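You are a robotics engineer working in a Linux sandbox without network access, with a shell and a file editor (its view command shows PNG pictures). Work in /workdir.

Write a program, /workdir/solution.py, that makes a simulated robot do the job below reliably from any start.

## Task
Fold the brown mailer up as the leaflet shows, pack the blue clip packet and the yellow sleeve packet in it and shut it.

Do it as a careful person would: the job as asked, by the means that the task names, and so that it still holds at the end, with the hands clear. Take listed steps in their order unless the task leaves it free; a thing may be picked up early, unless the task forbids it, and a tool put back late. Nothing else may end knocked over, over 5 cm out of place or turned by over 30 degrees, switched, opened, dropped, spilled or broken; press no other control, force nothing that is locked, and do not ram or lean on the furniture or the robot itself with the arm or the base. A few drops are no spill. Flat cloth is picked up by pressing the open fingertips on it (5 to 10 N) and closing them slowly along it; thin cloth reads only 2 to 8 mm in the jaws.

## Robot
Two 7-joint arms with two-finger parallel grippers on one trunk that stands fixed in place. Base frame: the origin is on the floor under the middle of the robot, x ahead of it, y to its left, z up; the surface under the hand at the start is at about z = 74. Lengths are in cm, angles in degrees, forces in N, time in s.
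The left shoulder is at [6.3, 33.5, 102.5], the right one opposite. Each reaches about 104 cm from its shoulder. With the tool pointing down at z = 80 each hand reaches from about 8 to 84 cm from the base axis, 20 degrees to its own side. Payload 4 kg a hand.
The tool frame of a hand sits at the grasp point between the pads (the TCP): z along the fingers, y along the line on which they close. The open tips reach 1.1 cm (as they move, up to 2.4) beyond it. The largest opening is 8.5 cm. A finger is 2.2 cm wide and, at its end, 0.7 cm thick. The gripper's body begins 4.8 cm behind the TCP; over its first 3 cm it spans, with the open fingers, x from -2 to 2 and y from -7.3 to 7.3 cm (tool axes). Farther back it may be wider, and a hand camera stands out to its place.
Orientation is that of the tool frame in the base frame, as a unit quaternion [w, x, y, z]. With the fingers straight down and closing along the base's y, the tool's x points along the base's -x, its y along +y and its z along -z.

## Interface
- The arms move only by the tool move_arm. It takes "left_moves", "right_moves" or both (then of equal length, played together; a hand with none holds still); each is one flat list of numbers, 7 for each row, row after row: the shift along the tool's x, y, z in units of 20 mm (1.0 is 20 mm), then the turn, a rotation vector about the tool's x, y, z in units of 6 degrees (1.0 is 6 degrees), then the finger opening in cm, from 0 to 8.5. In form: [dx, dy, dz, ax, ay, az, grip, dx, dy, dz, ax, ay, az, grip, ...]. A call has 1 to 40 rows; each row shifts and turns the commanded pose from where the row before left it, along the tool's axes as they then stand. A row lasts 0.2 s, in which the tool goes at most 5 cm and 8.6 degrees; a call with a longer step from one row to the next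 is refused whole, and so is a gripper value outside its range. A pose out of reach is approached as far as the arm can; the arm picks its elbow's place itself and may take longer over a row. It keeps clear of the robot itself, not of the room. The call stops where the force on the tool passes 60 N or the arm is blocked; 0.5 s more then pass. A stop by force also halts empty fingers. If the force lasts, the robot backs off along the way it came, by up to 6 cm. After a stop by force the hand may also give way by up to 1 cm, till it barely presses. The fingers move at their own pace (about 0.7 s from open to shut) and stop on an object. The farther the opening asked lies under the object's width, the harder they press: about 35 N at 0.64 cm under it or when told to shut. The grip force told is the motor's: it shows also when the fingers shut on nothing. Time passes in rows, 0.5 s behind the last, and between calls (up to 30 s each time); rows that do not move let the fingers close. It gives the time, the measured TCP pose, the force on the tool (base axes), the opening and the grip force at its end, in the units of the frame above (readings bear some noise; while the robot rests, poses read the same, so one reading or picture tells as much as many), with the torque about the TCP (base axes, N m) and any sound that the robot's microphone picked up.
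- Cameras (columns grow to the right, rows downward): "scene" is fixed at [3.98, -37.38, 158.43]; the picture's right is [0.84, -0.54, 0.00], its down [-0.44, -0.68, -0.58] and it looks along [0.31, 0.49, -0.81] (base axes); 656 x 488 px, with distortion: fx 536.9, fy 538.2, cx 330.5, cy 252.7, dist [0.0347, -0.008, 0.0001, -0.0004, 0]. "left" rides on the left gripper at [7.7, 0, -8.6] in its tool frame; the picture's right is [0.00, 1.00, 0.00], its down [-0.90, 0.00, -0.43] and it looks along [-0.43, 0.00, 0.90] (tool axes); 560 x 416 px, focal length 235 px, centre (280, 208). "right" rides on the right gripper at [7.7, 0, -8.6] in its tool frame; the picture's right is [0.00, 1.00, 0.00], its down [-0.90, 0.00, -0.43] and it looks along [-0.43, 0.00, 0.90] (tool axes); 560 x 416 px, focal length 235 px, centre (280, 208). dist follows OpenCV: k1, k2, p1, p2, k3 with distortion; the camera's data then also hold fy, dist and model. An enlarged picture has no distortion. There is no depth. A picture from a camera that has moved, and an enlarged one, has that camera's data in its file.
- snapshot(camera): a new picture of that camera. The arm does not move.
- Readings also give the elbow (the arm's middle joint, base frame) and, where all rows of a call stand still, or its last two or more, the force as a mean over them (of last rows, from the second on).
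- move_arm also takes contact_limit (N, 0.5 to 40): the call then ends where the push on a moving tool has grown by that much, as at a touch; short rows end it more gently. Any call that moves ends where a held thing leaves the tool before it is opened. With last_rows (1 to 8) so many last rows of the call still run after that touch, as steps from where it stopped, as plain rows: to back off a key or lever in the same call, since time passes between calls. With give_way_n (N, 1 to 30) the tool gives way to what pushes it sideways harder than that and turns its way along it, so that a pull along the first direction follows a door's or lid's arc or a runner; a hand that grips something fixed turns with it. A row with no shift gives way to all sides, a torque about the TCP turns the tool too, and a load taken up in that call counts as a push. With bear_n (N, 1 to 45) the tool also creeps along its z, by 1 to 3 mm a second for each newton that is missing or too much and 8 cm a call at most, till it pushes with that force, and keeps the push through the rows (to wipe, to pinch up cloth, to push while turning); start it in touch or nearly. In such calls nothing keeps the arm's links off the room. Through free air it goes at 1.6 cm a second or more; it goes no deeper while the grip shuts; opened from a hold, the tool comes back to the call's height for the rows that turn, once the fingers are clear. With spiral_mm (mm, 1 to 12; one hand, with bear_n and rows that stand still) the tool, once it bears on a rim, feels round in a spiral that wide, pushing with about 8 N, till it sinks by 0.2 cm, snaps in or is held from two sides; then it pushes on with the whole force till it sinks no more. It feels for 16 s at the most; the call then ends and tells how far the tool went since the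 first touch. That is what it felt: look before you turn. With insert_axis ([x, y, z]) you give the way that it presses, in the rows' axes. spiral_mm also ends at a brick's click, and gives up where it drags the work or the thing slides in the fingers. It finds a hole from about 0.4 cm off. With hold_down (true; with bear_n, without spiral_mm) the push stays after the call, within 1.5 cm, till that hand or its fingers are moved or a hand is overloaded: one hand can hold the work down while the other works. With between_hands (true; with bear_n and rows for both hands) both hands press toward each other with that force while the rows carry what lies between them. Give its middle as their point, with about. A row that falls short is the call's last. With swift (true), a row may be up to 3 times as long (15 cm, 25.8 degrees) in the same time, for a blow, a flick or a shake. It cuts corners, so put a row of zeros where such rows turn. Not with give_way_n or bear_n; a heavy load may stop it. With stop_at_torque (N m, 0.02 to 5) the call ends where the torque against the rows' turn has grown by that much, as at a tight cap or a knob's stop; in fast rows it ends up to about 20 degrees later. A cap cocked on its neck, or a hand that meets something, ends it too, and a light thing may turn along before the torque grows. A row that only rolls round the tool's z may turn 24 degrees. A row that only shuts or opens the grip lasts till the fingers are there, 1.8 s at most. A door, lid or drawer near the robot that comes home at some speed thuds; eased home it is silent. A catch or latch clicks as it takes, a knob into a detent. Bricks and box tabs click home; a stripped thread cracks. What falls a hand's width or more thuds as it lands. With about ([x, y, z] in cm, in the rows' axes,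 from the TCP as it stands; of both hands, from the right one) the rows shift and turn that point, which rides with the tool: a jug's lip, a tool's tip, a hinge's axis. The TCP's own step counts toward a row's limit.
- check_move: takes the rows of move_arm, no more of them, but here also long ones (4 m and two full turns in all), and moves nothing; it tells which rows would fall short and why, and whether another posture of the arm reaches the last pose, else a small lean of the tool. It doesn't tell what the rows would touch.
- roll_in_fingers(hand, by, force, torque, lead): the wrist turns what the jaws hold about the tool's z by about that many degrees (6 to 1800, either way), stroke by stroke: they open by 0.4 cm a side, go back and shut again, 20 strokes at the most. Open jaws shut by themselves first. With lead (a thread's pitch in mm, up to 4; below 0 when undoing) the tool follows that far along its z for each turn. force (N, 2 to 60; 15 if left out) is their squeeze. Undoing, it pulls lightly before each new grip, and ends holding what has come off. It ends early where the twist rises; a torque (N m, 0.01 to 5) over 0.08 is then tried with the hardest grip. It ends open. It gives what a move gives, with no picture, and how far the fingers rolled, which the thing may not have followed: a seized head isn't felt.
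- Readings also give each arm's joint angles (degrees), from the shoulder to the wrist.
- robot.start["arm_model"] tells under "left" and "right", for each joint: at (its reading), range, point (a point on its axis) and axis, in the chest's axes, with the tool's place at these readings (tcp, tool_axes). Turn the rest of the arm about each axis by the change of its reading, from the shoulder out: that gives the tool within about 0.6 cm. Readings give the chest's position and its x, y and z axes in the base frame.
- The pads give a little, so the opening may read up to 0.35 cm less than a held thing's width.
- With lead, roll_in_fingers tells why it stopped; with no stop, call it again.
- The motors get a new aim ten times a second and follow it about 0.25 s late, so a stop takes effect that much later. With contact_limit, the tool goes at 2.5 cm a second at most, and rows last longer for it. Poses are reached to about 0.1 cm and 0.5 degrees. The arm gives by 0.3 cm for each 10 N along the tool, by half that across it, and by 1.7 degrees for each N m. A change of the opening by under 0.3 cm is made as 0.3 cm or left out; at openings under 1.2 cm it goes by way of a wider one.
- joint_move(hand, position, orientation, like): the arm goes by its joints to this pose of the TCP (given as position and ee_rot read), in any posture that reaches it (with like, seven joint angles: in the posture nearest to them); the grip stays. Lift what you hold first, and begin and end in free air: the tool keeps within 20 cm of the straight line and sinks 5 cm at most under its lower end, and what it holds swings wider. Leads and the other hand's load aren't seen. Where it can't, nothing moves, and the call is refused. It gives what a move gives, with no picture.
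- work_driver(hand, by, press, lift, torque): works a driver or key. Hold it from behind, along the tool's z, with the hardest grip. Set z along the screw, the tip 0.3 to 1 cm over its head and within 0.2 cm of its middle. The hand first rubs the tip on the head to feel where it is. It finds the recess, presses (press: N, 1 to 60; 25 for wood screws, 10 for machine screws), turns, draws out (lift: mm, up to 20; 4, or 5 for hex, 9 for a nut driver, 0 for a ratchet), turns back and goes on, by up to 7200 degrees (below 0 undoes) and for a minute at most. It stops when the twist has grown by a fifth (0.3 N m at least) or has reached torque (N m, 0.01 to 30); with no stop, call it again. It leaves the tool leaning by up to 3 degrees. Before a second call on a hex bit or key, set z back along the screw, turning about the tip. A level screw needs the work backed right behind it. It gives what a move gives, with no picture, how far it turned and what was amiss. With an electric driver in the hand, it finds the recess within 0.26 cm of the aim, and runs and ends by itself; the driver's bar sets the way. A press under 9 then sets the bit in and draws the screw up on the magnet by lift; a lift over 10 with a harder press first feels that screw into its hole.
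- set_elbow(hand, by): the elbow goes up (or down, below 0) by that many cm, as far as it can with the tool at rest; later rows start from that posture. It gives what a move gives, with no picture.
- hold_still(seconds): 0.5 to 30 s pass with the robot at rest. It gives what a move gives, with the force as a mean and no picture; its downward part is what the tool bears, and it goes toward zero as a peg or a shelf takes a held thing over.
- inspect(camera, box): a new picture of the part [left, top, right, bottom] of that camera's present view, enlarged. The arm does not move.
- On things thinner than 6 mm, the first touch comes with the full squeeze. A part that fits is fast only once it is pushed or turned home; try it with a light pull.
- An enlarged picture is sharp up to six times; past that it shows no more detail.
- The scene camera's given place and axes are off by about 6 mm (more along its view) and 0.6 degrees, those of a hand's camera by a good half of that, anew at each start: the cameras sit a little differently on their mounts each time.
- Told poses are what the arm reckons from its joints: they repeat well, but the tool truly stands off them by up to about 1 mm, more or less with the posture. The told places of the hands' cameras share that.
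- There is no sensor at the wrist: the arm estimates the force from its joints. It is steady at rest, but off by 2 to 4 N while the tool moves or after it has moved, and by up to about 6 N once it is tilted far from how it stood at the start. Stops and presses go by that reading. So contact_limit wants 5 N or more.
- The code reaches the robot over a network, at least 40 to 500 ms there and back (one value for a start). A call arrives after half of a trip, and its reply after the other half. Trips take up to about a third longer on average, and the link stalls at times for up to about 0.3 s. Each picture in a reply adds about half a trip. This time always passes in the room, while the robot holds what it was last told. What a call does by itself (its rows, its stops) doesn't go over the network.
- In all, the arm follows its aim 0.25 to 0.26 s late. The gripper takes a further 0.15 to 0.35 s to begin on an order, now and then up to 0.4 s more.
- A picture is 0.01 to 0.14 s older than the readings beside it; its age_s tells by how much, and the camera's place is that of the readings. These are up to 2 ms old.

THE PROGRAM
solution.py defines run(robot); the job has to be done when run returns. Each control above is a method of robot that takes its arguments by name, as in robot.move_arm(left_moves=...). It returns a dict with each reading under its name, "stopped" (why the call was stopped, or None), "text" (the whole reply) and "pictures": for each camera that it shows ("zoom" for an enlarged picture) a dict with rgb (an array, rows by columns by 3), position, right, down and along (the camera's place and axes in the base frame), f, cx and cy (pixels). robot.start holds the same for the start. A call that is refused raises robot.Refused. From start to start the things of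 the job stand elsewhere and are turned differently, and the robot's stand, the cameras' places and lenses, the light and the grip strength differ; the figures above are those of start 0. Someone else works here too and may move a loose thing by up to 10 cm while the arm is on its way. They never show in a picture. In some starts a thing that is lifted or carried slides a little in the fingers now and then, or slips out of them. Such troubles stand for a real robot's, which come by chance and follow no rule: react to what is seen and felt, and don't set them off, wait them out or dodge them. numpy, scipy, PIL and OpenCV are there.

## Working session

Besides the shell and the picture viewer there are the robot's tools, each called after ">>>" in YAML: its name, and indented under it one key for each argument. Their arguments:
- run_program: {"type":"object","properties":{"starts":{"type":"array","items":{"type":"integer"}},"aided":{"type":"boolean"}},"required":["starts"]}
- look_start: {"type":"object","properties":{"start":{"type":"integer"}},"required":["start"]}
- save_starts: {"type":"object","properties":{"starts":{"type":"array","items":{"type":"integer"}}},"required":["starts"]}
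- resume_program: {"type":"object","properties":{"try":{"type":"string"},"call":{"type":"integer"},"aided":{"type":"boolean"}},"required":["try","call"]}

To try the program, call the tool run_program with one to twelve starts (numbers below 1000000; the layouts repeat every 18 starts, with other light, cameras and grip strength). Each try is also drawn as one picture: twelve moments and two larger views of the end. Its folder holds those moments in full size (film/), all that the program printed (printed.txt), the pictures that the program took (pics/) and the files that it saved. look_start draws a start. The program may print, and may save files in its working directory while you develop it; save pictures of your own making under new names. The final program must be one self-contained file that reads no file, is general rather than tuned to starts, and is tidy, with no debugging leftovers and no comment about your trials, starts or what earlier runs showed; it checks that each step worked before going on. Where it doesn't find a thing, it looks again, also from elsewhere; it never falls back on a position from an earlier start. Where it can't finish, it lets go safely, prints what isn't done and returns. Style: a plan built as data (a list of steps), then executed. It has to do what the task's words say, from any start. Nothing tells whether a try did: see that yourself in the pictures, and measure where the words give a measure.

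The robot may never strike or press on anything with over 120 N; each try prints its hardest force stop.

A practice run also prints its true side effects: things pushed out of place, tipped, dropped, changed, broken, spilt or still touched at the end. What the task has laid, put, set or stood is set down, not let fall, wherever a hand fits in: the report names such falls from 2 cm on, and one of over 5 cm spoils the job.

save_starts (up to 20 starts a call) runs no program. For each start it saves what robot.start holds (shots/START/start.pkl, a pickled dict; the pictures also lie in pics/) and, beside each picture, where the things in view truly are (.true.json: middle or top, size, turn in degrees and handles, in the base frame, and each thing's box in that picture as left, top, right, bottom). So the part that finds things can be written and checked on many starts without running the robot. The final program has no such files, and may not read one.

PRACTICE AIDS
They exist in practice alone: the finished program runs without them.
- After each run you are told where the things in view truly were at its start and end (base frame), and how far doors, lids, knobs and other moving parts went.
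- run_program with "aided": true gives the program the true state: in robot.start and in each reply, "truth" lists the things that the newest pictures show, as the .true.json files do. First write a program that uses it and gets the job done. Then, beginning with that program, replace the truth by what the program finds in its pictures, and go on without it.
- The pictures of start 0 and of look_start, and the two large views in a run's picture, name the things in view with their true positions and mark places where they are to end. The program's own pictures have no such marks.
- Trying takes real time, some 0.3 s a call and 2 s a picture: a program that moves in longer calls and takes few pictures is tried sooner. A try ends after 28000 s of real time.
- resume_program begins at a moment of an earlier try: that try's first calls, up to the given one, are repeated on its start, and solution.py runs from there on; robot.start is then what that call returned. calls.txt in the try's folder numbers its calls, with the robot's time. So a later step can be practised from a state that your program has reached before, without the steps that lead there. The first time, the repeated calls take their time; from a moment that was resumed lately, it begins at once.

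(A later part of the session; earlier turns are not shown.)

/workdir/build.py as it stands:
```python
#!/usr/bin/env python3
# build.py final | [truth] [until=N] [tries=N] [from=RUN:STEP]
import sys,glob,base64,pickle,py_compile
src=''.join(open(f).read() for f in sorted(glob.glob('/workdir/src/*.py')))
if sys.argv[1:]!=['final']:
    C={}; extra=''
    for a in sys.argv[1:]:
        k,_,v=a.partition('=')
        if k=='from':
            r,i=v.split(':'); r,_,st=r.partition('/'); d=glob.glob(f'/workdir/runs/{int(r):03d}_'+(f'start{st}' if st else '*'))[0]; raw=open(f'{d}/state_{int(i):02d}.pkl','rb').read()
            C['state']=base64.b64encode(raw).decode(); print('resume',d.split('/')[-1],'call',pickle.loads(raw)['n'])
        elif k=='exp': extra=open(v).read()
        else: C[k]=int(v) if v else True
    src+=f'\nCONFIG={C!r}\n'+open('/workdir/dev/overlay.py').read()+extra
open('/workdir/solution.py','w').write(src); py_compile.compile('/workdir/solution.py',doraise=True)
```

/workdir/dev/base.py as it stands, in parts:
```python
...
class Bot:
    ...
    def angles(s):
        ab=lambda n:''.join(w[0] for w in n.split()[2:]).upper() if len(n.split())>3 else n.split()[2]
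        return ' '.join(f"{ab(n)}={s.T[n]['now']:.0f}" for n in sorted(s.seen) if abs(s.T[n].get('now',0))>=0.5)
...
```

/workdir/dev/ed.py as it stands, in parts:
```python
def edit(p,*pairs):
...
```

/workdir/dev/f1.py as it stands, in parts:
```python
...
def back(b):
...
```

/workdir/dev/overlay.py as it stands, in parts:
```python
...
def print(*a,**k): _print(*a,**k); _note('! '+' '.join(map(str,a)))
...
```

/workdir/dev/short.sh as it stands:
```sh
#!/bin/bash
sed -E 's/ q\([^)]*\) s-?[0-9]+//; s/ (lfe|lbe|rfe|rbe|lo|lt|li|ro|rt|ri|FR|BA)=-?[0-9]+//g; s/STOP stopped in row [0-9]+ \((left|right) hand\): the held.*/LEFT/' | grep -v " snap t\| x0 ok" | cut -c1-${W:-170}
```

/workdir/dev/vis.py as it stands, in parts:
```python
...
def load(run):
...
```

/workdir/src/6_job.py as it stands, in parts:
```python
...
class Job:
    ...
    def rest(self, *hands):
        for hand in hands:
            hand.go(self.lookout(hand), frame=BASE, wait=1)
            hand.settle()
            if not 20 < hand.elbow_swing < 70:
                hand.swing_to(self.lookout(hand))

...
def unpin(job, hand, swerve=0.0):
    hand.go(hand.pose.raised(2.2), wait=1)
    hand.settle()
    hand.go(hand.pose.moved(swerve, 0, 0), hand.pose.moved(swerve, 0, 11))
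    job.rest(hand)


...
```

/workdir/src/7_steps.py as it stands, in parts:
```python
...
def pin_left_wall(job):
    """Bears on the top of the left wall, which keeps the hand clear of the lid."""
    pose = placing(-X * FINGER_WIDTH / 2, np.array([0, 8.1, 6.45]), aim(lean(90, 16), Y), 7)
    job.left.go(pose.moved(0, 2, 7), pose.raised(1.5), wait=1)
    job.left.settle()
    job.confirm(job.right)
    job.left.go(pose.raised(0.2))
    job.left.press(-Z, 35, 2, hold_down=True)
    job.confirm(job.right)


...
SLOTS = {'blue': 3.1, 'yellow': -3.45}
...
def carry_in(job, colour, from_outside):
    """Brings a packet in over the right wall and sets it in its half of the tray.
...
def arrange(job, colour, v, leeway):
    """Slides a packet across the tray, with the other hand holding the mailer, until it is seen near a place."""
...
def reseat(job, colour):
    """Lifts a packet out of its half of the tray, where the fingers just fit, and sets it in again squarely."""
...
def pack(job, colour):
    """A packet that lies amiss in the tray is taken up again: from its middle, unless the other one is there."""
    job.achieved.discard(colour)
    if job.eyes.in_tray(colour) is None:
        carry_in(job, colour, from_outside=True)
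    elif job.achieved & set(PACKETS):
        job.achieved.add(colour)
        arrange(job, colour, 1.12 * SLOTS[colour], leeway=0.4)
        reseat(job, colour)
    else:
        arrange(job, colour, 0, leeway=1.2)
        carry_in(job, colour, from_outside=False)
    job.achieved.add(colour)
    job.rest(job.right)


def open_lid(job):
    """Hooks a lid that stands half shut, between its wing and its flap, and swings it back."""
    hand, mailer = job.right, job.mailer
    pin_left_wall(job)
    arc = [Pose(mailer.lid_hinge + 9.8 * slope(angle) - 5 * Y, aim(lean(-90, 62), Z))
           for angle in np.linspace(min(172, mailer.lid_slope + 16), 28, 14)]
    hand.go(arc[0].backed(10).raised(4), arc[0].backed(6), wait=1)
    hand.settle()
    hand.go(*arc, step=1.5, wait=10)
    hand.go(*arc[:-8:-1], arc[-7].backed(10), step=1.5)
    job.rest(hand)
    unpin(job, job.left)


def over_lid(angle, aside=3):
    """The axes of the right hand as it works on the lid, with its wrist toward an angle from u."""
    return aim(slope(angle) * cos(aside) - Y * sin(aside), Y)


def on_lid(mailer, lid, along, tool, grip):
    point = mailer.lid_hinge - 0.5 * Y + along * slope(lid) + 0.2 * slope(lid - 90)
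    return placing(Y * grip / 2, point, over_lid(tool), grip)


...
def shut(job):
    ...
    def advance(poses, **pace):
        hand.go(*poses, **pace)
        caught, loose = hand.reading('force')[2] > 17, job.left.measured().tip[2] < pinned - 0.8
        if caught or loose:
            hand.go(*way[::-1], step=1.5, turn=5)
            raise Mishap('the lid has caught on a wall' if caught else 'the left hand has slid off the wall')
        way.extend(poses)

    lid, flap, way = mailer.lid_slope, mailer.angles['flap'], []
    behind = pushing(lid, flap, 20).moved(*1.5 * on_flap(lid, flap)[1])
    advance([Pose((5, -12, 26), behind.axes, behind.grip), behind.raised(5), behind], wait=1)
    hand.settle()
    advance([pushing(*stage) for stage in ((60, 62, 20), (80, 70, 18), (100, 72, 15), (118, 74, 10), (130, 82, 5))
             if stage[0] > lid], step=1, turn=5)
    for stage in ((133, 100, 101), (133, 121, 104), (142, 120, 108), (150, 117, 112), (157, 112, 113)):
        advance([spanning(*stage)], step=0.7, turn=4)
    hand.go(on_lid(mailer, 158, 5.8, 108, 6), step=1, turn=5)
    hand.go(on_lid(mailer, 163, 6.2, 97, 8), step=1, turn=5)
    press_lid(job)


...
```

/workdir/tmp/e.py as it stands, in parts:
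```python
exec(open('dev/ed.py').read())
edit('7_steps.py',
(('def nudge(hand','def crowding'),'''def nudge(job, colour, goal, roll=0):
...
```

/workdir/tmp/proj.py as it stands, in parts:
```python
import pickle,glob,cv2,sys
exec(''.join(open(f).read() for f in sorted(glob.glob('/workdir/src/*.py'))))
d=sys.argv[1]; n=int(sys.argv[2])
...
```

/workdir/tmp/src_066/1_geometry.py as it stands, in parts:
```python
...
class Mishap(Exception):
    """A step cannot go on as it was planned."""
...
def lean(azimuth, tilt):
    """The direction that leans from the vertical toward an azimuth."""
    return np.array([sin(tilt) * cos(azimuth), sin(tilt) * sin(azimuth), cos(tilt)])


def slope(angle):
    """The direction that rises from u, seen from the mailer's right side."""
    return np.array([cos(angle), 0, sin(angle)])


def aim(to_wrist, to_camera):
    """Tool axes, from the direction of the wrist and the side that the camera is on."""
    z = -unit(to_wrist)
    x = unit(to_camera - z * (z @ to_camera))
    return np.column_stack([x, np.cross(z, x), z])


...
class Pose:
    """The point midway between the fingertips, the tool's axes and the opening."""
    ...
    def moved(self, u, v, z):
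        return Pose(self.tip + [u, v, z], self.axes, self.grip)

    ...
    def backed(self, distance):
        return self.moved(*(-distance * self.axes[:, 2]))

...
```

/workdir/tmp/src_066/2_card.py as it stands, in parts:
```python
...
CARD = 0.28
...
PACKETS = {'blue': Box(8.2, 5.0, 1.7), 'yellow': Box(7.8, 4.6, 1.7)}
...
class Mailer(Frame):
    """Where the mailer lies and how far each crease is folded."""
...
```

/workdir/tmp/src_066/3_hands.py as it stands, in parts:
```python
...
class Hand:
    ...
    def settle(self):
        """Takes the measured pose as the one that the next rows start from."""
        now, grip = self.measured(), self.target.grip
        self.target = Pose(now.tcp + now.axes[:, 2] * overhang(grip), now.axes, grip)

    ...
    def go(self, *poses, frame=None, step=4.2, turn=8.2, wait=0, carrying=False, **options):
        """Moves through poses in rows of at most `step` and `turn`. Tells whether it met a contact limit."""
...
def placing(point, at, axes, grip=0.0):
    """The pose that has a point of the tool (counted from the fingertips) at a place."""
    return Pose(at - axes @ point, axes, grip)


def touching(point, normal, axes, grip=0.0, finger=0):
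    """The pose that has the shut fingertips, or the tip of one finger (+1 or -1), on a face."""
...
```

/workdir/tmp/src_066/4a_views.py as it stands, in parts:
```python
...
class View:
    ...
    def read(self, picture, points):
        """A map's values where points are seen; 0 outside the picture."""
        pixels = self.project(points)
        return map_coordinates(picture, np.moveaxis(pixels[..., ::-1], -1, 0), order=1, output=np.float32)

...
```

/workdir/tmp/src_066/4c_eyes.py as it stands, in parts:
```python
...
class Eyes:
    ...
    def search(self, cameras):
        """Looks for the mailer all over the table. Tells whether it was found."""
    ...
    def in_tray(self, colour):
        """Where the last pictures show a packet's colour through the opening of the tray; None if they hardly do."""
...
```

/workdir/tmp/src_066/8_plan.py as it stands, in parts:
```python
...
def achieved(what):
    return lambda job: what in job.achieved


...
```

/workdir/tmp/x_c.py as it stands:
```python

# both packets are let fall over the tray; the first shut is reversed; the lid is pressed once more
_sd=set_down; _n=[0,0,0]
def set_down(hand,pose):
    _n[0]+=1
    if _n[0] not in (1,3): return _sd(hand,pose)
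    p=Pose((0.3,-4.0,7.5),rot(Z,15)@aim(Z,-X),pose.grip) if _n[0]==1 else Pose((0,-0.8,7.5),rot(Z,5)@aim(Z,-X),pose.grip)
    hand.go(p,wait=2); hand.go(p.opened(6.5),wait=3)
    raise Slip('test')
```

View /workdir/tmp/m.png

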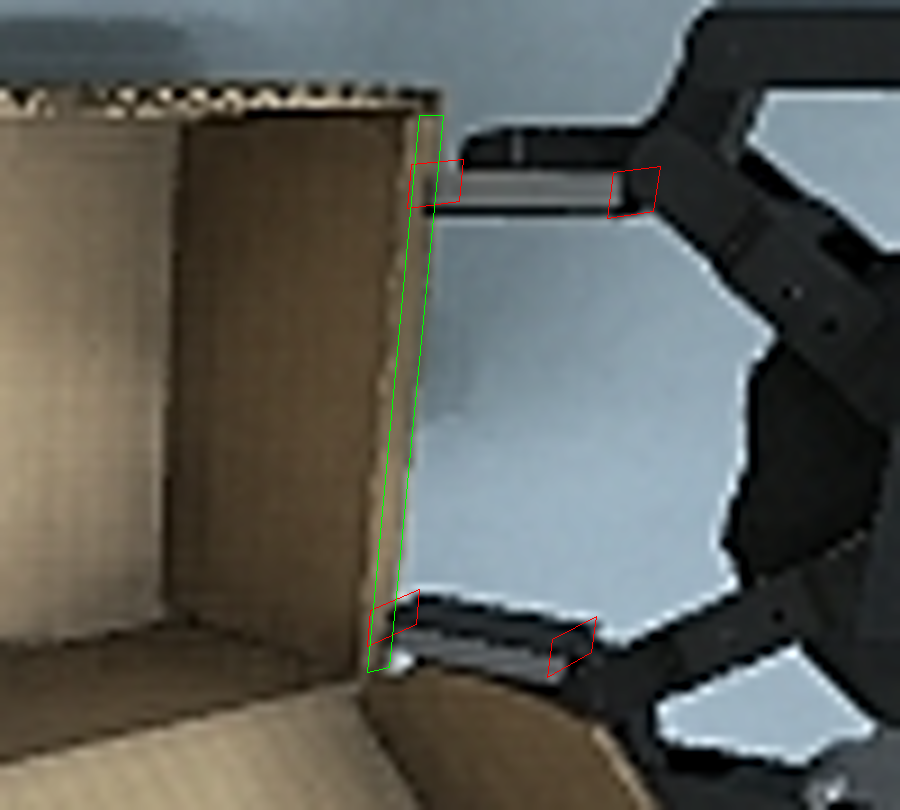

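```bash
cd /workdir && python3 - <<'EOF'
exec(open('dev/ed.py').read())
edit('7_steps.py',
("np.array([0, 8.1, 6.45])","np.array([0, 7.85, 6.55])"),
("""    job.achieved.discard(colour)
    if job.eyes.in_tray(colour) is None:
        carry_in(job, colour, from_outside=True)
    elif job.achieved & set(PACKETS):
        job.achieved.add(colour)
        arrange(job, colour, 1.12 * SLOTS[colour], leeway=0.4)
        reseat(job, colour)
""","""    job.achieved.discard(colour)
    others = job.achieved & set(PACKETS)
    if job.eyes.in_tray(colour) is None:
        carry_in(job, colour, from_outside=True)
    elif others:
        job.achieved.add(colour)
        for each in (*others, colour):
            arrange(job, each, 1.12 * SLOTS[each], leeway=0.4)
        reseat(job, colour)
"""),
)
EOF
./build.py from=63/64:13 exp=tmp/x_c.py
```

```text
resume 063_start64 call 280
```

>>> resume_program:
  try: "063_start64"
  call: 280
  aided: true

```text
start 64: the program ran to its end; ended at 1419 s after 423 calls; force stops 2, the hardest at 60 N; side effects: none; picture: runs/070_start64/film.png
truly, at the start (base frame, cm): brown mailer middle [39.0, 18.7, 74.1], turned -91.0 degrees; blue clip packet middle [45.9, -17.6, 76.2], turned -109.0 degrees; brown mailer inside top [39.4, 18.6, 74.3], turned -91.0 degrees; yellow sleeve packet middle [37.4, -14.7, 76.2], turned -109.0 degrees; brown mailer left lid wing middle [55.2, 28.3, 74.1], turned to 0.0 degrees (shut 90.0, open 0.0); brown mailer left back ear middle [47.1, 29.3, 74.1], turned to 0.0 degrees (shut 90.0, open 0.0); spares work board middle [40.7, -15.8, 74.7], turned -109.0 degrees; brown mailer left wall top middle [39.2, 33.7, 74.1], turned to -0.0 degrees (shut 90.0, open 0.0); brown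 mailer left inner wall middle [39.3, 36.9, 74.1], turned to -0.0 degrees (shut 90.0, open 0.0); brown mailer left outer wall middle [39.2, 30.5, 74.1], turned to -0.0 degrees (shut 90.0, open 0.0); brown mailer lid middle [55.1, 18.4, 74.1], turned to -0.0 degrees (shut 90.0, open 0.0); brown mailer back wall middle [47.2, 18.5, 74.1], turned to -0.0 degrees (shut 90.0, open 0.0); brown mailer tuck flap middle [62.6, 18.3, 74.1], turned to -0.0 degrees (shut 90.0, open 0.0); brown mailer right inner wall middle [38.8, 0.4, 74.1], turned to -0.0 degrees (shut 90.0, open 0.0); brown mailer left front ear middle [31.2, 29.5, 74.1], turned to -0.0 degrees (shut 90.0, open 0.0); brown mailer right wall top middle [38.8, 3.6, 74.1], turned to -0.0 degrees (shut 90.0, open 0.0)
truly, at the end (base frame, cm): brown mailer middle [57.6, 31.4, 74.1], turned -24.0 degrees; blue clip packet middle [53.9, 32.6, 75.1], turned 67.0 degrees; yellow sleeve packet middle [60.4, 29.7, 75.1], turned 65.0 degrees; brown mailer tuck flap middle [55.5, 26.8, 85.3], turned to 63.5 degrees (shut 90.0, open 0.0); brown mailer left lid wing middle [50.8, 34.3, 81.6], turned to 99.2 degrees (shut 90.0, open 0.0); brown mailer lid middle [58.1, 32.5, 83.2], turned to 49.9 degrees (shut 90.0, open 0.0); brown mailer left wall top middle [49.8, 34.9, 80.0], turned to 94.0 degrees (shut 90.0, open 0.0); mailer leaflet middle [75.7, 7.6, 87.3], turned -96.0 degrees; brown mailer right lid wing middle [64.6, 28.0, 81.6], turned to 88.5 degrees (shut 90.0, open 0.0); brown mailer left outer wall middle [49.5, 35.0, 77.1], turned to 89.6 degrees (shut 90.0, open 0.0); brown mailer left inner wall middle [50.1, 34.7, 77.1], turned to 85.3 degrees (shut 90.0, open 0.0); brown mailer back wall middle [59.7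, 36.0, 77.1], turned to 90.8 degrees (shut 90.0, open 0.0); brown mailer right wall top middle [65.3, 27.9, 80.0], turned to 94.7 degrees (shut 90.0, open 0.0); brown mailer left front ear middle [48.6, 32.2, 77.0], turned to 89.8 degrees (shut 90.0, open 0.0); brown mailer front wall middle [55.4, 26.7, 77.1], turned to 89.6 degrees (shut 90.0, open 0.0); brown mailer right outer wall middle [65.6, 27.7, 77.1], turned to 89.6 degrees (shut 90.0, open 0.0)
truly, parts that move: brown mailer left lid wing turns from 90 (shut) to 0 (open) degrees: 0 at the start, 0 to 102.9 on the way, 99.2 at the end; brown mailer left back ear turns from 90 (shut) to 0 (open) degrees: 0 at the start, 0 to 0 on the way, 0 at the end; brown mailer left wall top turns from 90 (shut) to 0 (open) degrees: -0 at the start, -0 to 94.3 on the way, 94 at the end; brown mailer left inner wall turns from 90 (shut) to 0 (open) degrees: -0 at the start, -0 to 86.3 on the way, 85.3 at the end; brown mailer left outer wall turns from 90 (shut) to 0 (open) degrees: -0 at the start, -0 to 90.5 on the way, 89.6 at the end; brown mailer lid turns from 90 (shut) to 0 (open) degrees: -0 at the start, -39.8 to 85.7 on the way, 49.9 at the end; brown mailer back wall turns from 90 (shut) to 0 (open) degrees: -0 at the start, -0 to 91.3 on the way, 90.8 at the end; brown mailer tuck flap turns from 90 (shut) to 0 (open) degrees: -0 at the start, -0 to 115.5 on the way, 63.5 at the end
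: the right hand stopped: it fell short
While drawing back: the right hand stopped: it fell short
Could not make room for the lid this time: the right hand stopped: it fell short
While drawing back: the right hand stopped: it fell short
While drawing back: the right hand stopped: it fell short
Could not fold the right wing this time: the right hand stopped: it fell short
Could not shut the lid this time: the right hand stopped: it fell short
Could not open the lid again this time: the right hand stopped: it fell short
Could not open the lid again this time: the right hand stopped: it fell short
Could not open the lid again this time: the right hand stopped: it fell short
Could not make room for the lid this time: the right hand stopped: it fell short
While drawing back: the right hand stopped: it fell short
While drawing back: the right hand stopped: it fell short
Could not make room for the lid this time: the right hand stopped: it fell short
While drawing back: the right hand stopped: it fell short
While drawing back: the right hand stopped: it fell short
Could not make room for the lid this time: the right hand stopped: it fell short
While drawing back: the right hand stopped: it fell short
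While drawing back: the right hand stopped: it fell short
Could not put the blue packet straight this time: the right hand stopped: it fell short
While drawing back: the right hand stopped: it fell short
While drawing back: the right hand stopped: it fell short
While drawing back: the right hand stopped: it fell short
Could not put the blue packet straight this time: the right hand stopped: it fell short
While drawing back: the right hand stopped: it fell short
While drawing back: the right hand stopped: it fell short
Could not put the blue packet straight this time: the right hand stopped: it fell short
While drawing back: the right hand stopped: it fell short
Could not put the yellow packet straight this time: the right hand stopped: it fell short
While drawing back: the right hand stopped: it fell short
While drawing back: the right hand stopped: it fell short
Could not put the yellow packet straight this time: the right hand stopped: it fell short
While drawing back: the right hand stopped: it fell short
Could not put the yellow packet straight this time: the right hand stopped: it fell short
While drawing back: the right hand stopped: it fell short
Could not shut the lid this time: the right hand stopped: it fell short
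Not done: shut the lid; press the lid home
```

```bash
cd /workdir; cat runs/070*/log.txt | dev/short.sh | awk '/## 15/,0' | sed 's/lw=99//; s/rw=100//' | cut -c1-165 | head -62
```

```text
## 15 shut the lid @408
~ tray blue u[-4.29  3.98] v[0.66 6.09]
~ tray yellow u[-4.09  3.88] v[-5.73 -0.18]
# try 1 shut the lid at (42.5,20.3,5.4) LI=-40 FL=53 lw=101 
409 move t828 l15 (-0.09,8.94,7.77) F(1,1,1) w7.1/0 M(0.1,-0.0)y1 LI=-40 FL=53  
~ @410 check True 0.1s d(0.0,0.1,-0.2) q1.00 err(-0.08,0.08,-0.42) 
411 move t830 l1 (-0.04,8.94,6.51) F(2,-0,0) w7.1/0 M(0.1,-0.1)y1 LI=-40 FL=53  
412 move t832 l3 (0.03,8.90,5.97) F(-4,-0,29) w7.2/14 M(0.1,-0.1)y1 LI=-40 FL=53  
~ @413 check True 0.1s d(-0.1,0.0,0.1) q0.99 err(-0.14,0.07,-0.21) 
414 move t836 Hl(8.93,5.96)35 r18 (15.43,-0.54,17.85) F(2,-2,0) w4.6/0 M(0.2,-0.1)y-0 LI=-40 FL=53  
415 move t842 Hl(8.97,5.92)35 r21 (-1.87,-0.49,12.93) F(-2,-2,5) w3.9/0 M(0.2,-0.1)y-0 LI=37 FL=84  
416 move t844 Hl(8.98,5.92)34 r3 (-2.17,-0.42,11.49) F(-3,-2,6) w4.0/2 M(0.2,-0.1)y-0 LI=47 FL=90  
417 move t846 Hl(8.98,5.91)34 r2 (-1.51,-0.42,11.08) F(-4,-3,6) w3.8/2 M(0.2,-0.1)y1 LI=50 FL=107  
418 move t848 Hl(8.97,5.89)33 r2 (-1.97,-0.44,9.75) F(-4,-3,4) w3.9/6 M(0.3,-0.1)y1 LI=59 FL=116  
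419 move t850 Hl(8.97,5.87)34 r2 (-2.53,-0.47,8.67) F(-8,-1,4) w4.1/3 M(0.3,-0.1)y1 LI=63 FL=97  
420 move t851 Hl(8.97,5.86)34 r2 (-2.62,-0.47,7.82) F(-6,-2,6) w4.6/3 M(0.3,-0.1)y1 LI=69 FL=92  
421 move t853 Hl(8.98,5.86)34 r1 (-3.05,-0.57,7.56) F(-2,-3,2) w6.1/1 M(0.3,-0.1)y1 LI=66 FL=81  
422 move t854 Hl(8.98,5.85)34 r3 (-4.64,-0.61,7.75) F(2,-0,2) w8.1/2 M(0.3,-0.1)y1 LI=69 FL=61  
423 move t856 Hl(8.98,5.85)34 r2 (-5.58,-0.51,7.27) F(-2,-2,2) w8.5/1 M(0.3,-0.1)y1 LI=79 FL=60  
424 move t857 Hl(8.98,5.85)34 r2 (-5.31,-0.48,6.64) F(1,-2,6) w8.6/3 M(0.3,-0.1)y1 LI=85 FL=53  
425 hold t868
426 move t869 Hl(8.98,5.85)34 r2 (-5.61,-0.58,7.19) F(-0,-2,1) w8.5/0 M(0.3,-0.1)y1 LI=83 FL=51  
427 move t871 Hl(8.98,5.84)35 r6 (-5.48,-14.47,18.08) F(0,-1,-0) w8.5/0 M(0.3,-0.1)y1 LI=52 FL=51  
428 move t875 Hl(8.99,5.85)34 r13 (2.42,-17.32,26.80) F(3,-2,-2) w8.5/0 M(0.3,-0.1)y1 LI=52 FL=51  
429 move t876 l2 (0.06,9.02,6.83) F(1,-0,1) w7.9/0 M(0.3,-0.1)y1 LI=52 FL=51   LEFT
430 move t877 l1 (0.17,8.82,8.18) F(1,1,0) w7.1/0 M(0.3,-0.1)y1 LI=52 FL=51  
431 move t879 l4 (0.08,8.92,19.18) F(1,1,1) w7.1/0 M(0.3,-0.1)y1 LI=52 FL=51  
432 move t882 l13 (-2.19,16.38,25.60) F(2,-1,0) w8.5/0 M(0.3,-0.1)y1 LI=52 FL=51  
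~ @434 track True 3.4s d(0.2,-0.1,0.2) q1.00 err(-0.14,-0.00,-0.07) 
# try 1 open the lid again at (42.6,20.3,5.6) LI=52 FL=50  rw=101
435 move t890 l15 (-0.10,8.92,7.67) F(1,-1,2) w7.0/0 M(0.1,0.0)y0 LI=52 FL=51  
~ @436 check True 0.1s d(0.0,0.1,0.0) q1.00 err(-0.13,0.08,-0.03) 
437 move t892 l1 (0.01,8.99,6.44) F(1,-0,0) w7.0/0 M(0.1,-0.1)y0 LI=52 FL=51  
438 move t894 l3 (0.06,8.96,5.95) F(-2,-0,30) w7.1/12 M(0.1,-0.1)y0 LI=52 FL=51  
~ @439 check True 0.1s d(-0.0,0.0,-0.1) q0.99 err(-0.14,0.09,-0.09) 
440 move t898 Hl(8.95,5.94)34 r15 (-4.20,-10.32,12.28) F(3,-5,-3) w0.0/31 M(0.1,-0.1)y-1 LI=52 FL=51  
441 move t902 Hl(9.01,4.39)22 r40 (5.19,-4.99,15.79) F(2,-3,-3) w0.0/31 M(4.0,-1.4)y25t10 LI=28 FL=63  rw=70 LEFT
442 move t908 Hl(8.95,3.33)2 r23 (13.72,-5.00,10.60) F(3,-4,-2) w0.0/31 M(9.6,-1.4)y49 LI=28 FL=52  rw=76
443 move t913 Hl(8.94,3.33)2 r20 (5.37,-13.81,20.49) F(3,-5,-3) w0.0/31 M(7.2,-1.5)y37 LI=28 FL=47  rw=81
444 move t916 Hl(8.95,3.33)0 r13 (2.32,-17.26,26.80) F(2,-3,-1) w8.5/0 M(7.2,-1.5)y37 LI=28 FL=47  rw=81
445 move t917 l2 (-0.02,8.94,5.57) F(0,-0,0) w7.0/0 M(7.2,-1.5)y37 LI=28 FL=47  rw=81
! Could not open the lid again this time: the left hand stopped: it fell short
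446 move t918 Hl(8.94,5.55)0 r2 (2.33,-17.26,26.81) F(2,-3,-1) w8.5/0 M(7.2,-1.5)y37 LI=28 FL=47  rw=81
447 move t920 l3 (-0.02,9.08,6.06) F(0,-0,0) w8.5/0 M(7.2,-1.5)y37 LI=28 FL=47  rw=81
448 move t922 l9 (-0.02,11.86,22.02) F(0,-0,0) w8.5/0 M(7.2,-1.5)y37 LI=28 FL=47  rw=81
449 move t926 l13 (-2.25,16.29,25.53) F(1,-1,1) w8.5/0 M(7.2,-1.5)y37 LI=28 FL=47  rw=81
450 join t929 l0 (-2.18,16.34,25.51) F(1,0,-0) w8.5/0
~ @452 track True 9.4s d(7.2,-1.5,37.3) q1.00 err(-0.05,0.03,-0.20) 
# try 2 open the lid again at (49.9,19.6,42.8) LI=27 FL=47  rw=84
453 move t943 l19 (0.03,8.91,7.74) F(0,-1,0) w7.1/0 M(0.0,0.0)y0 LI=28 FL=47  rw=81
~ @454 check True 0.1s d(0.1,0.0,0.0) q0.99 err(0.03,0.05,-0.11) 
455 move t944 l1 (0.03,8.95,6.51) F(0,-0,1) w7.1/0 M(-0.0,-0.1)y0 LI=28 FL=47  rw=81
456 move t947 l3 (-0.02,8.82,5.95) F(-6,3,30) w7.3/14 M(-0.0,-0.1)y0 LI=28 FL=47  rw=81
~ @457 check True 0.1s d(0.0,-0.0,-0.2) q0.99 err(0.05,0.09,-0.26) 
458 move t950 Hl(8.83,5.95)34 r13 (-2.77,-13.47,22.30) F(0,-6,-2) w0.0/31 M(-0.1,-0.1)y0 LI=28 FL=47  rw=81 NOTE right hand out of reach, approached as far as the ar
! Could not open the lid again this time: the right hand stopped: it fell short
459 move t953 Hl(8.82,5.95)34 r10 (-5.97,-16.42,26.90) F(0,-5,-3) w8.5/0 M(-0.1,-0.1)y0 LI=28 FL=47  rw=81
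460 move t959 l3 (0.03,8.90,5.68) F(-2,-0,17) w8.8/3 M(-0.1,-0.1)y0 LI=28 FL=47  rw=81
461 move t961 l9 (-0.01,10.21,8.85) F(-1,-1,-0) w8.5/0 M(-0.1,-0.1)y0 LI=28 FL=47  rw=81 LEFT
462 move t963 l8 (-0.00,11.83,22.01) F(-0,-1,0) w8.5/0 M(-0.1,-0.1)y0 LI=28 FL=47  rw=81
463 move t967 l15 (5.65,15.48,25.54) F(-0,-2,-0) w8.5/0 M(-0.1,-0.1)y0 LI=28 FL=47  rw=81
~ @465 track True 3.4s d(-0.1,-0.0,0.0) q1.00 err(-0.05,0.06,0.05) 
```

```bash
cd /workdir && for r in runs/063_start5[458] runs/063_start6[26] runs/066* runs/067* runs/070*; do echo "== $r"; awk '/try [0-9] shut the lid/{b=""} {b=b"\n"$0} /hold t/{last=b} END{print last}' $r/log.txt | grep -E " r[1-3] " | head -7 | sed -E 's/.* r[0-9]+ \(([^)]*)\) F\(([^)]*)\) w([^ ]*) .*(M\([^ ]*).* LI=([-0-9]*)( FL=([0-9]*))?.*/\1 F\2 w\3 \4 L\5 f\7/' | cut -c1-70; done 2>&1 | head -64
```

```text
== runs/063_start54
-1.86,-0.58,11.22 F-3,-0,4 w4.1/2 M(0.2,-0.0)y-1 L50 f89
-1.28,-0.54,10.80 F-8,-2,6 w3.6/2 M(0.2,-0.0)y-1 L51 f110
-1.76,-0.50,9.63 F-4,0,4 w3.6/2 M(0.2,-0.0)y0 L59 f111
-2.06,-0.46,8.55 F-4,1,3 w4.1/2 M(0.3,-0.1)y0 L66 f107
-2.17,-0.49,7.64 F-4,2,3 w4.6/1 M(0.3,-0.1)y0 L71 f102
-2.83,-0.56,7.43 F-1,-1,1 w6.0/0 M(0.2,-0.3)y0 L70 f103
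-2.93,-0.45,7.46 F-1,-0,0 w6.0/0 M(0.2,-0.3)y0 L70 f103
== runs/063_start62
-1.92,-0.46,11.35 F-4,-4,1 w4.0/1 M(0.2,-0.2)y-0 L46 f90
-1.28,-0.46,10.90 F-4,-5,4 w3.6/2 M(0.2,-0.2)y-0 L48 f110
-1.81,-0.38,9.71 F-4,-1,2 w3.6/2 M(0.2,-0.2)y-0 L56 f111
-2.14,-0.36,8.68 F-3,-2,2 w4.1/2 M(0.2,-0.2)y-0 L64 f107
-2.33,-0.34,7.66 F-2,-1,1 w4.6/1 M(0.2,-0.2)y-0 L71 f102
-3.02,-0.38,7.60 F1,-3,-0 w6.0/0 M(0.2,-0.2)y-0 L70 f102
-4.69,-0.42,7.77 F1,-3,-0 w8.0/2 M(0.2,-0.2)y-0 L69 f103
== runs/066_start64
-1.81,-0.50,11.20 F-1,-1,3 w4.1/1 M(0.1,-0.1)y1 L43 f97
-1.15,-0.53,10.77 F-2,-1,4 w3.5/1 M(0.1,-0.1)y1 L44 f115
-1.69,-0.53,9.56 F-2,-2,3 w3.8/1 M(0.1,-0.1)y1 L53 f113
-1.99,-0.47,8.63 F0,-2,4 w4.0/4 M(0.1,-0.1)y1 L58 f113
-2.36,-0.51,7.63 F-2,-2,5 w4.7/2 M(0.1,-0.1)y1 L66 f105
-3.11,-0.55,7.45 F0,-2,2 w6.0/0 M(0.1,-0.1)y1 L67 f104
-4.61,-0.56,7.71 F2,-2,1 w8.1/2 M(0.1,-0.1)y1 L69 f104
== runs/067_start64
-1.78,-0.53,11.17 F-1,-1,3 w4.0/1 M(0.1,-0.2)y1 L44 f98
-1.17,-0.51,10.76 F-2,-1,4 w3.6/1 M(0.1,-0.2)y1 L45 f116
-1.61,-0.46,9.68 F-2,-2,4 w3.6/1 M(0.1,-0.2)y1 L52 f116
-1.97,-0.47,8.67 F-3,-4,6 w4.1/3 M(0.1,-0.2)y1 L58 f113
-2.22,-0.47,7.69 F-2,-3,6 w4.7/3 M(0.1,-0.2)y1 L65 f107
-2.97,-0.47,7.52 F-0,-2,1 w6.0/0 M(0.1,-0.2)y1 L69 f104
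-4.71,-0.52,7.71 F2,-3,2 w8.1/1 M(0.1,-0.2)y1 L69 f104
== runs/070_start64
-2.17,-0.42,11.49 F-3,-2,6 w4.0/2 M(0.2,-0.1)y-0 L47 f90
-1.51,-0.42,11.08 F-4,-3,6 w3.8/2 M(0.2,-0.1)y1 L50 f107
-1.97,-0.44,9.75 F-4,-3,4 w3.9/6 M(0.3,-0.1)y1 L59 f116
-2.53,-0.47,8.67 F-8,-1,4 w4.1/3 M(0.3,-0.1)y1 L63 f97
-2.62,-0.47,7.82 F-6,-2,6 w4.6/3 M(0.3,-0.1)y1 L69 f92
-3.05,-0.57,7.56 F-2,-3,2 w6.1/1 M(0.3,-0.1)y1 L66 f81
-4.64,-0.61,7.75 F2,-0,2 w8.1/2 M(0.3,-0.1)y1 L69 f61
```

```bash
cd /workdir && grep -h "try 1 shut the lid" runs/06[3-7]*/log.txt runs/070*/log.txt | sed -E 's/.*\) (FR=[0-9]* BA=[0-9]*).*/\1/' | tr '\n' ';'; echo; grep -E "^41[3-9] |@413" runs/070*/log.txt | cut -c1-200; grep -B1 -A5 "try 1 fold the flap" runs/063_start62/log.txt >/dev/null; awk '/try 1 fold the flap/,/= 11/' runs/063_start62/log.txt | grep " r[0-9]* (" | cut -c1-100; python3 - <<'EOF'
import pickle
S=pickle.load(open('/workdir/runs/070_start64/shots.pkl','rb'))
for s in S:
    if 400<s['n']<440: print(s['n'],{k:round(v,1) for k,v in s['belief'][3].items() if k in('back','lid','front','flap')})
s=pickle.load(open('/workdir/shots/0/start.pkl','rb')) if __import__('os').path.exists('/workdir/shots/0/start.pkl') else None
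if s: print([j['range'] for j in s['arm_model']['right']['joints']] if 'joints' in s['arm_model']['right'] else s['arm_model']['right'].keys())
EOF
grep -n "def leeway_of" -A22 src/4b_fit.py
```

```text
FR=92 BA=91;FR=91 BA=89;FR=91 BA=90;FR=90 BA=90;FR=91 BA=91;FR=91 BA=90;FR=91 BA=90;FR=91 BA=90;FR=91 BA=90;FR=91 BA=91;FR=90 BA=90;FR=90 BA=90;FR=90 BA=90;FR=90 BA=90;
413 snap t832
~ @413 check True 0.1s d(-0.1,0.0,0.1) q0.99 err(-0.14,0.07,-0.21) 
414 move t836 Hl(8.93,5.96)35 r18 (15.43,-0.54,17.85) F(2,-2,0) w4.6/0 q(49,59,48) s23 M(0.2,-0.1)y-0 FR=90 BA=90 LI=-40 FL=53 lfe=90 lw=99 lo=90 lt=94 li=85 rw=100 rt=92 ri=87
415 move t842 Hl(8.97,5.92)35 r21 (-1.87,-0.49,12.93) F(-2,-2,5) w3.9/0 q(72,56,24) s13 M(0.2,-0.1)y-0 FR=90 BA=90 LI=37 FL=84 lfe=90 lw=99 lo=90 lt=94 li=85 rw=100 rt=92 ri=88
416 move t844 Hl(8.98,5.92)34 r3 (-2.17,-0.42,11.49) F(-3,-2,6) w4.0/2 q(72,56,22) s12 M(0.2,-0.1)y-0 FR=90 BA=89 LI=47 FL=90 lfe=90 lw=99 lo=90 lt=94 li=85 rw=100 rt=92 ri=88
417 move t846 Hl(8.98,5.91)34 r2 (-1.51,-0.42,11.08) F(-4,-3,6) w3.8/2 q(73,54,20) s11 M(0.2,-0.1)y1 FR=90 BA=88 LI=50 FL=107 lfe=90 lw=99 lo=90 lt=94 li=85 rw=100 rt=91 ri=88
418 move t848 Hl(8.97,5.89)33 r2 (-1.97,-0.44,9.75) F(-4,-3,4) w3.9/6 q(78,48,15) s8 M(0.3,-0.1)y1 FR=90 BA=89 LI=59 FL=116 lfe=90 lw=99 lo=90 lt=94 li=85 rw=100 rt=91 ri=88
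419 move t850 Hl(8.97,5.87)34 r2 (-2.53,-0.47,8.67) F(-8,-1,4) w4.1/3 q(82,44,9) s5 M(0.3,-0.1)y1 FR=91 BA=89 LI=63 FL=97 lfe=90 lw=99 lo=90 lt=94 li=85 rw=100 rt=91 ri=89
246 move t510 r24 (13.28,-4.29,16.15) F(-3,5,0) w4.0/0 q(62,54,74) s56 M(0.1,-0.3)y-0t1 FR=90 BA=90 
247 move t511 r4 (13.46,-4.29,16.23) F(-1,4,-0) w0.3/26 q(62,54,74) s55 M(0.2,-0.2)y-0t1 FR=90 BA=90
248 move t515 r17 (8.79,-4.23,15.17) F(-1,2,5) w0.3/27 q(100,0,156) s92 M(0.2,-0.2)y-0t1 FR=90 BA=90
249 move t517 r6 (10.36,-4.24,16.65) F(-1,1,0) w0.3/27 q(90,16,123) s76 M(0.2,-0.2)y-0 FR=90 BA=91 L
250 move t521 r7 (10.38,-15.97,16.61) F(-1,5,1) w3.5/0 q(93,27,124) s76 M(0.2,-0.2)y-0t1 FR=90 BA=91
251 move t523 r11 (2.45,-17.23,26.89) F(-2,0,0) w8.5/0 q(92,45,137) s49 M(0.3,-0.2)y-0t1 FR=90 BA=91
407 {'front': np.float64(89.4), 'back': np.float64(89.8), 'lid': np.float64(-39.4), 'flap': np.float64(52.7)}
408 {'front': np.float64(89.4), 'back': np.float64(89.8), 'lid': np.float64(-39.4), 'flap': np.float64(52.7)}
410 {'front': np.float64(89.8), 'back': np.float64(90.3), 'lid': np.float64(-39.6), 'flap': np.float64(52.8)}
413 {'front': np.float64(89.3), 'back': np.float64(90.4), 'lid': np.float64(-40.2), 'flap': np.float64(53.3)}
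433 {'front': np.float64(89.5), 'back': np.float64(90.0), 'lid': np.float64(-40.2), 'flap': np.float64(53.5)}
434 {'front': np.float64(89.5), 'back': np.float64(90.0), 'lid': np.float64(-40.2), 'flap': np.float64(53.5)}
436 {'front': np.float64(91.6), 'back': np.float64(90.6), 'lid': np.float64(52.5), 'flap': np.float64(50.2)}
439 {'front': np.float64(92.3), 'back': np.float64(90.6), 'lid': np.float64(53.0), 'flap': np.float64(50.9)}
dict_keys(['at', 'range', 'point', 'axis', 'slides', 'tcp', 'tool_axes'])
169:def leeway_of(mailer, doubted=()):
170-    """Creases in doubt may be anywhere, folded ones give a little, and flat panels stay on the table."""
171-    return {crease: 20 if crease in doubted and crease not in NARROW else 5 for crease, angle in mailer.angles.items()
172-            if crease in doubted or abs(angle) > 3}
173-
174-
175-def swept(views, mailer, creases):
176-    """Tries each crease at all angles, and moves it if the views clearly favour another one."""
177-    for crease in [crease for crease in CREASES if crease in creases and crease not in NARROW]:
178-        now = mailer.angles[crease]
179-        low = -70 if crease == 'lid' or 'ear' in crease else 0
180-        high = 125 if 'ear' in crease or 'wing' in crease else 100
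181-        trials = [mailer.copy({crease: float(angle)}) for angle in range(low, high + 1, 5) if abs(angle - now) > 7]
182-        score, best = max(((agreement(views, trial)[0], trial) for trial in trials), key=lambda pair: pair[0])
183-        if score > agreement(views, mailer)[0] + 8:
184-            mailer = best
185-    return mailer
186-
187-
188-def fitted(views, guess, doubted):
189-    mailer = refine(views, guess, leeway_of(guess))
190-    for _ in range(3):
191-        before = refine(views, mailer, leeway_of(mailer, doubted), reaches=(6, 4, 3, 2))
```

```bash
cd /workdir && cat > tmp/shuts.py <<'EOF'
import pickle,glob,re,sys
exec(''.join(open(f).read() for f in sorted(glob.glob('/workdir/src/*.py'))))
np.set_printoptions(precision=2,suppress=True,sign='+',floatmode='fixed',linewidth=200)
for d in [d for p in sys.argv[1:] for d in sorted(glob.glob('runs/'+p))]:
    L=open(d+'/log.txt').read().split('\n'); S={s['n']:s for s in pickle.load(open(d+'/shots.pkl','rb'))}
    for i,l in enumerate(L):
        if not re.match(r'# try \d shut the lid',l): continue
        blk=L[i:i+22]; n=[int(x.split()[0]) for x in blk if ' snap ' in x][1]
        later=[k for k in S if k>n]; m=Mailer(*S[min(later)]['belief']) if later else None
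        if m is None: continue
        hinge=m.lid_hinge-.5*Y
        def on_flap(lid,flap):
            nn=slope(lid+flap-90); return hinge+9.96*slope(lid)+3.25*slope(lid+flap)+nn*CARD/2,nn
        def pushing(lid,flap,aside): return touching(*on_flap(lid,flap),over_lid(100,aside),4.6,finger=-1)
        def spanning(lid,flap,tool):
            point,normal=on_flap(lid,flap)[0],slope(lid-90); grip=(0.2-(point-hinge)@normal)/(slope(tool-90)@normal)
            return placing(-Y*grip/2,point,over_lid(tool),grip)
        lid,flap=m.lid_slope,m.angles['flap']
        C=[pushing(lid,flap,20).moved(*1.5*on_flap(lid,flap)[1]),pushing(130,82,5)]+[spanning(*s) for s in((133,100,101),(133,121,104),(142,120,108),(150,117,112))]
        R=[re.search(r' r\d+ \(([^)]*)\) F\(([^)]*)\)',x) for x in blk if int((x.split() or ['#'])[0].isdigit() and x.split()[0])>n]
        R=[r for r in R if r][:6]
        print(d[5:],' '.join(str((np.array(eval(r[1]))-c.tip)[[0,2]]) for r,c in zip(R,C)))
EOF
python3 tmp/shuts.py '063*' '066*' '067*' '070*' 2>&1 | cut -c1-130
```

```text
063_start54 [+0.09 +0.06] [+0.02 +0.16] [-0.21 +0.02] [-0.38 +0.14] [-0.31 +0.08] [-0.21 +0.02]
063_start56 [+0.06 +0.17] [-0.12 +0.01] [-0.16 +0.04] [-0.30 +0.13] [-0.30 +0.08] [-0.24 +0.07]
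063_start62 [-0.03 -0.04] [-0.08 +0.16] [-0.23 +0.15] [-0.34 +0.24] [-0.33 +0.16] [-0.25 +0.15]
063_start64 [-0.00 +0.02] [+16.95  +5.12] [+0.02 +1.49] [-0.88 +0.51] [+0.39 +1.10] [+0.31 +1.09]
063_start64 [-0.03 -0.05] [-0.23 -1.40] [+0.73 -0.49] [-0.54 -0.99] [-0.44 -0.88] [-0.35 -0.59]
063_start64 [ +6.22 +11.88] [ -0.69 +14.98] [ -0.51 +16.50] [ -1.28 +17.05] [ -0.73 +18.09]
063_start67 [-0.11 +0.06] [-0.08 +0.13] [-0.14 +0.11] [-0.25 +0.18] [-0.29 +0.18] [-0.18 +0.15]
063_start71 [+0.03 +0.11] [-0.13 -0.03] [-0.18 +0.05] [-0.43 +0.11] [-0.32 +0.04] [-0.36 -0.10]
063_start72 [-0.05 -0.04] [-0.02 +0.12] [-0.19 +0.05] [-0.35 +0.15] [-0.30 +0.12] [-0.23 +0.10]
063_start75 [+0.02 -0.08] [-0.15 +0.02] [-0.14 +0.06] [-0.18 +0.17] [-0.11 +0.12] [-0.09 +0.09]
063_start79 [+0.06 +0.06] [-0.01 +0.09] [-0.15 +0.10] [-0.25 +0.17] [-0.20 +0.07] [-0.11 +0.22]
063_start83 [-0.04 +0.11] [-0.07 +0.05] [-0.18 +0.05] [-0.33 +0.13] [-0.25 +0.09] [-0.25 +0.14]
066_start64 [-0.15 +0.06] [-0.07 +0.15] [-0.12 +0.15] [-0.22 +0.16] [-0.17 +0.20] [-0.09 +0.12]
066_start64 [-0.02 -0.00] [-0.01 +0.07] [+0.00 +0.00] [-0.09 +0.11] [-0.09 +0.01] [+0.02 +0.10]
067_start64 [+0.01 -0.16] [-0.11 +0.06] [-0.16 +0.07] [-0.26 +0.14] [-0.22 +0.08] [-0.15 +0.08]
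067_start64 [+0.03 +0.02] [+0.01 +0.05] [-0.01 -0.03] [-0.16 +0.10] [-0.05 +0.13] [-0.01 +0.14]
070_start64 [+0.03 +0.12] [-0.29 +0.22] [-0.45 +0.29] [-0.54 +0.42] [-0.46 +0.20] [-0.61 +0.14]
070_start64 [ -5.09 +11.69] [-13.27 +14.96]
070_start64 [ -5.08 +13.02] [-13.31 +14.98] [-13.17 +16.49] [-13.98 +17.07] [-13.33 +18.13]
```

```bash
cd /workdir && cat tmp/x_bad.py; python3 - <<'EOF'
exec(open('dev/ed.py').read())
edit('7_steps.py',
(("def open_lid(job):","def over_lid("),
'''def open_lid(job):
    """Puts one finger in from the side under the flap of a lid that stands half shut, and swings the lid back."""
    hand, mailer = job.right, job.mailer
    pin_left_wall(job)

    def under_flap(lid, flap=48, gap=0.0):
        normal = slope(lid + flap + 90)
        point = mailer.lid_hinge + 9.96 * slope(lid) + 3.3 * slope(lid + flap) - 4.8 * Y + (gap + CARD / 2) * normal
        axes = aim(lean(-90, np.interp(lid, (20, 70), (74, 88))), slope(np.clip(lid + flap, 70, 165)))
        return touching(point, normal, axes, 6.5, finger=-1)

    start = under_flap(mailer.lid_slope, mailer.angles['flap'], gap=0.6)
    hand.go(Pose((0, -22, 20), aim(lean(-90, 60), slope(120)), 6.5), start.backed(9), wait=1)
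    hand.settle()
    arc = map(under_flap, np.linspace(mailer.lid_slope - 8, 6, 12))
    if hand.go(start, *arc, step=1.5, turn=5, wait=10, contact_limit=20):
        raise Mishap('the lid does not swing back freely')
    hand.go(*map(under_flap, (20, 35, 50, 66)), under_flap(66).backed(10), step=1.5)
    job.rest(hand)
    unpin(job, job.left)


'''),
("""    for stage in ((133, 100, 101), (133, 121, 104), (142, 120, 108), (150, 117, 112), (157, 112, 113)):
""","""    advance([spanning(133, 100, 101)], step=0.7, turn=4, wait=1)
    hand.settle()
    for stage in ((133, 120, 104), (142, 120, 108), (149, 119, 112), (157, 112, 113)):
"""),
)
EOF
```

```text
_J2=Job
def Job(robot):
    job=_J2(robot); job.look({}); hand,mailer=job.right,job.mailer
    global _shut0
    return job
_shut0=shut; _count=[0]
def shut(job):
    _count[0]+=1
    if _count[0]>1: return _shut0(job)
    # a first try that goes wrong: the lid is pushed down with its flap outside
    hand,mailer=job.right,job.mailer; pin_left_wall(job); hinge=mailer.lid_hinge-0.5*Y
    def on_flap(lid, flap):
        normal = slope(lid + flap - 90)
        return hinge + 9.96 * slope(lid) + 3.25 * slope(lid + flap) + normal * CARD / 2, normal
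    def pushing(lid, flap, aside): return touching(*on_flap(lid, flap), over_lid(100, aside), 4.6, finger=-1)
    lid,flap=mailer.lid_slope,mailer.angles['flap']
    behind = pushing(lid, flap, 20).moved(*1.5 * on_flap(lid, flap)[1])
    hand.go(Pose((5, -12, 26), behind.axes, behind.grip), behind.raised(5), behind, wait=1); hand.settle()
    hand.go(*[pushing(*s) for s in ((60, 62, 20), (80, 70, 18), (100, 72, 15), (118, 74, 10), (135, 70, 5),(150,55,3),(160,45,3))],step=1,turn=5)
    hand.go(on_lid(mailer, 163, 6.2, 97, 8), step=1, turn=5)
    hand.go(on_lid(mailer, 174, 6.2, 97, 8), step=1, turn=5,wait=10)
    hand.go(hand.pose.raised(12),hand.pose.moved(0,-14,14),step=1.5); job.rest(hand); unpin(job,job.left)
```

```bash
cd /workdir && ./build.py from=63/64:13 exp=tmp/x_bad.py tries=2
```

```text
resume 063_start64 call 280
```

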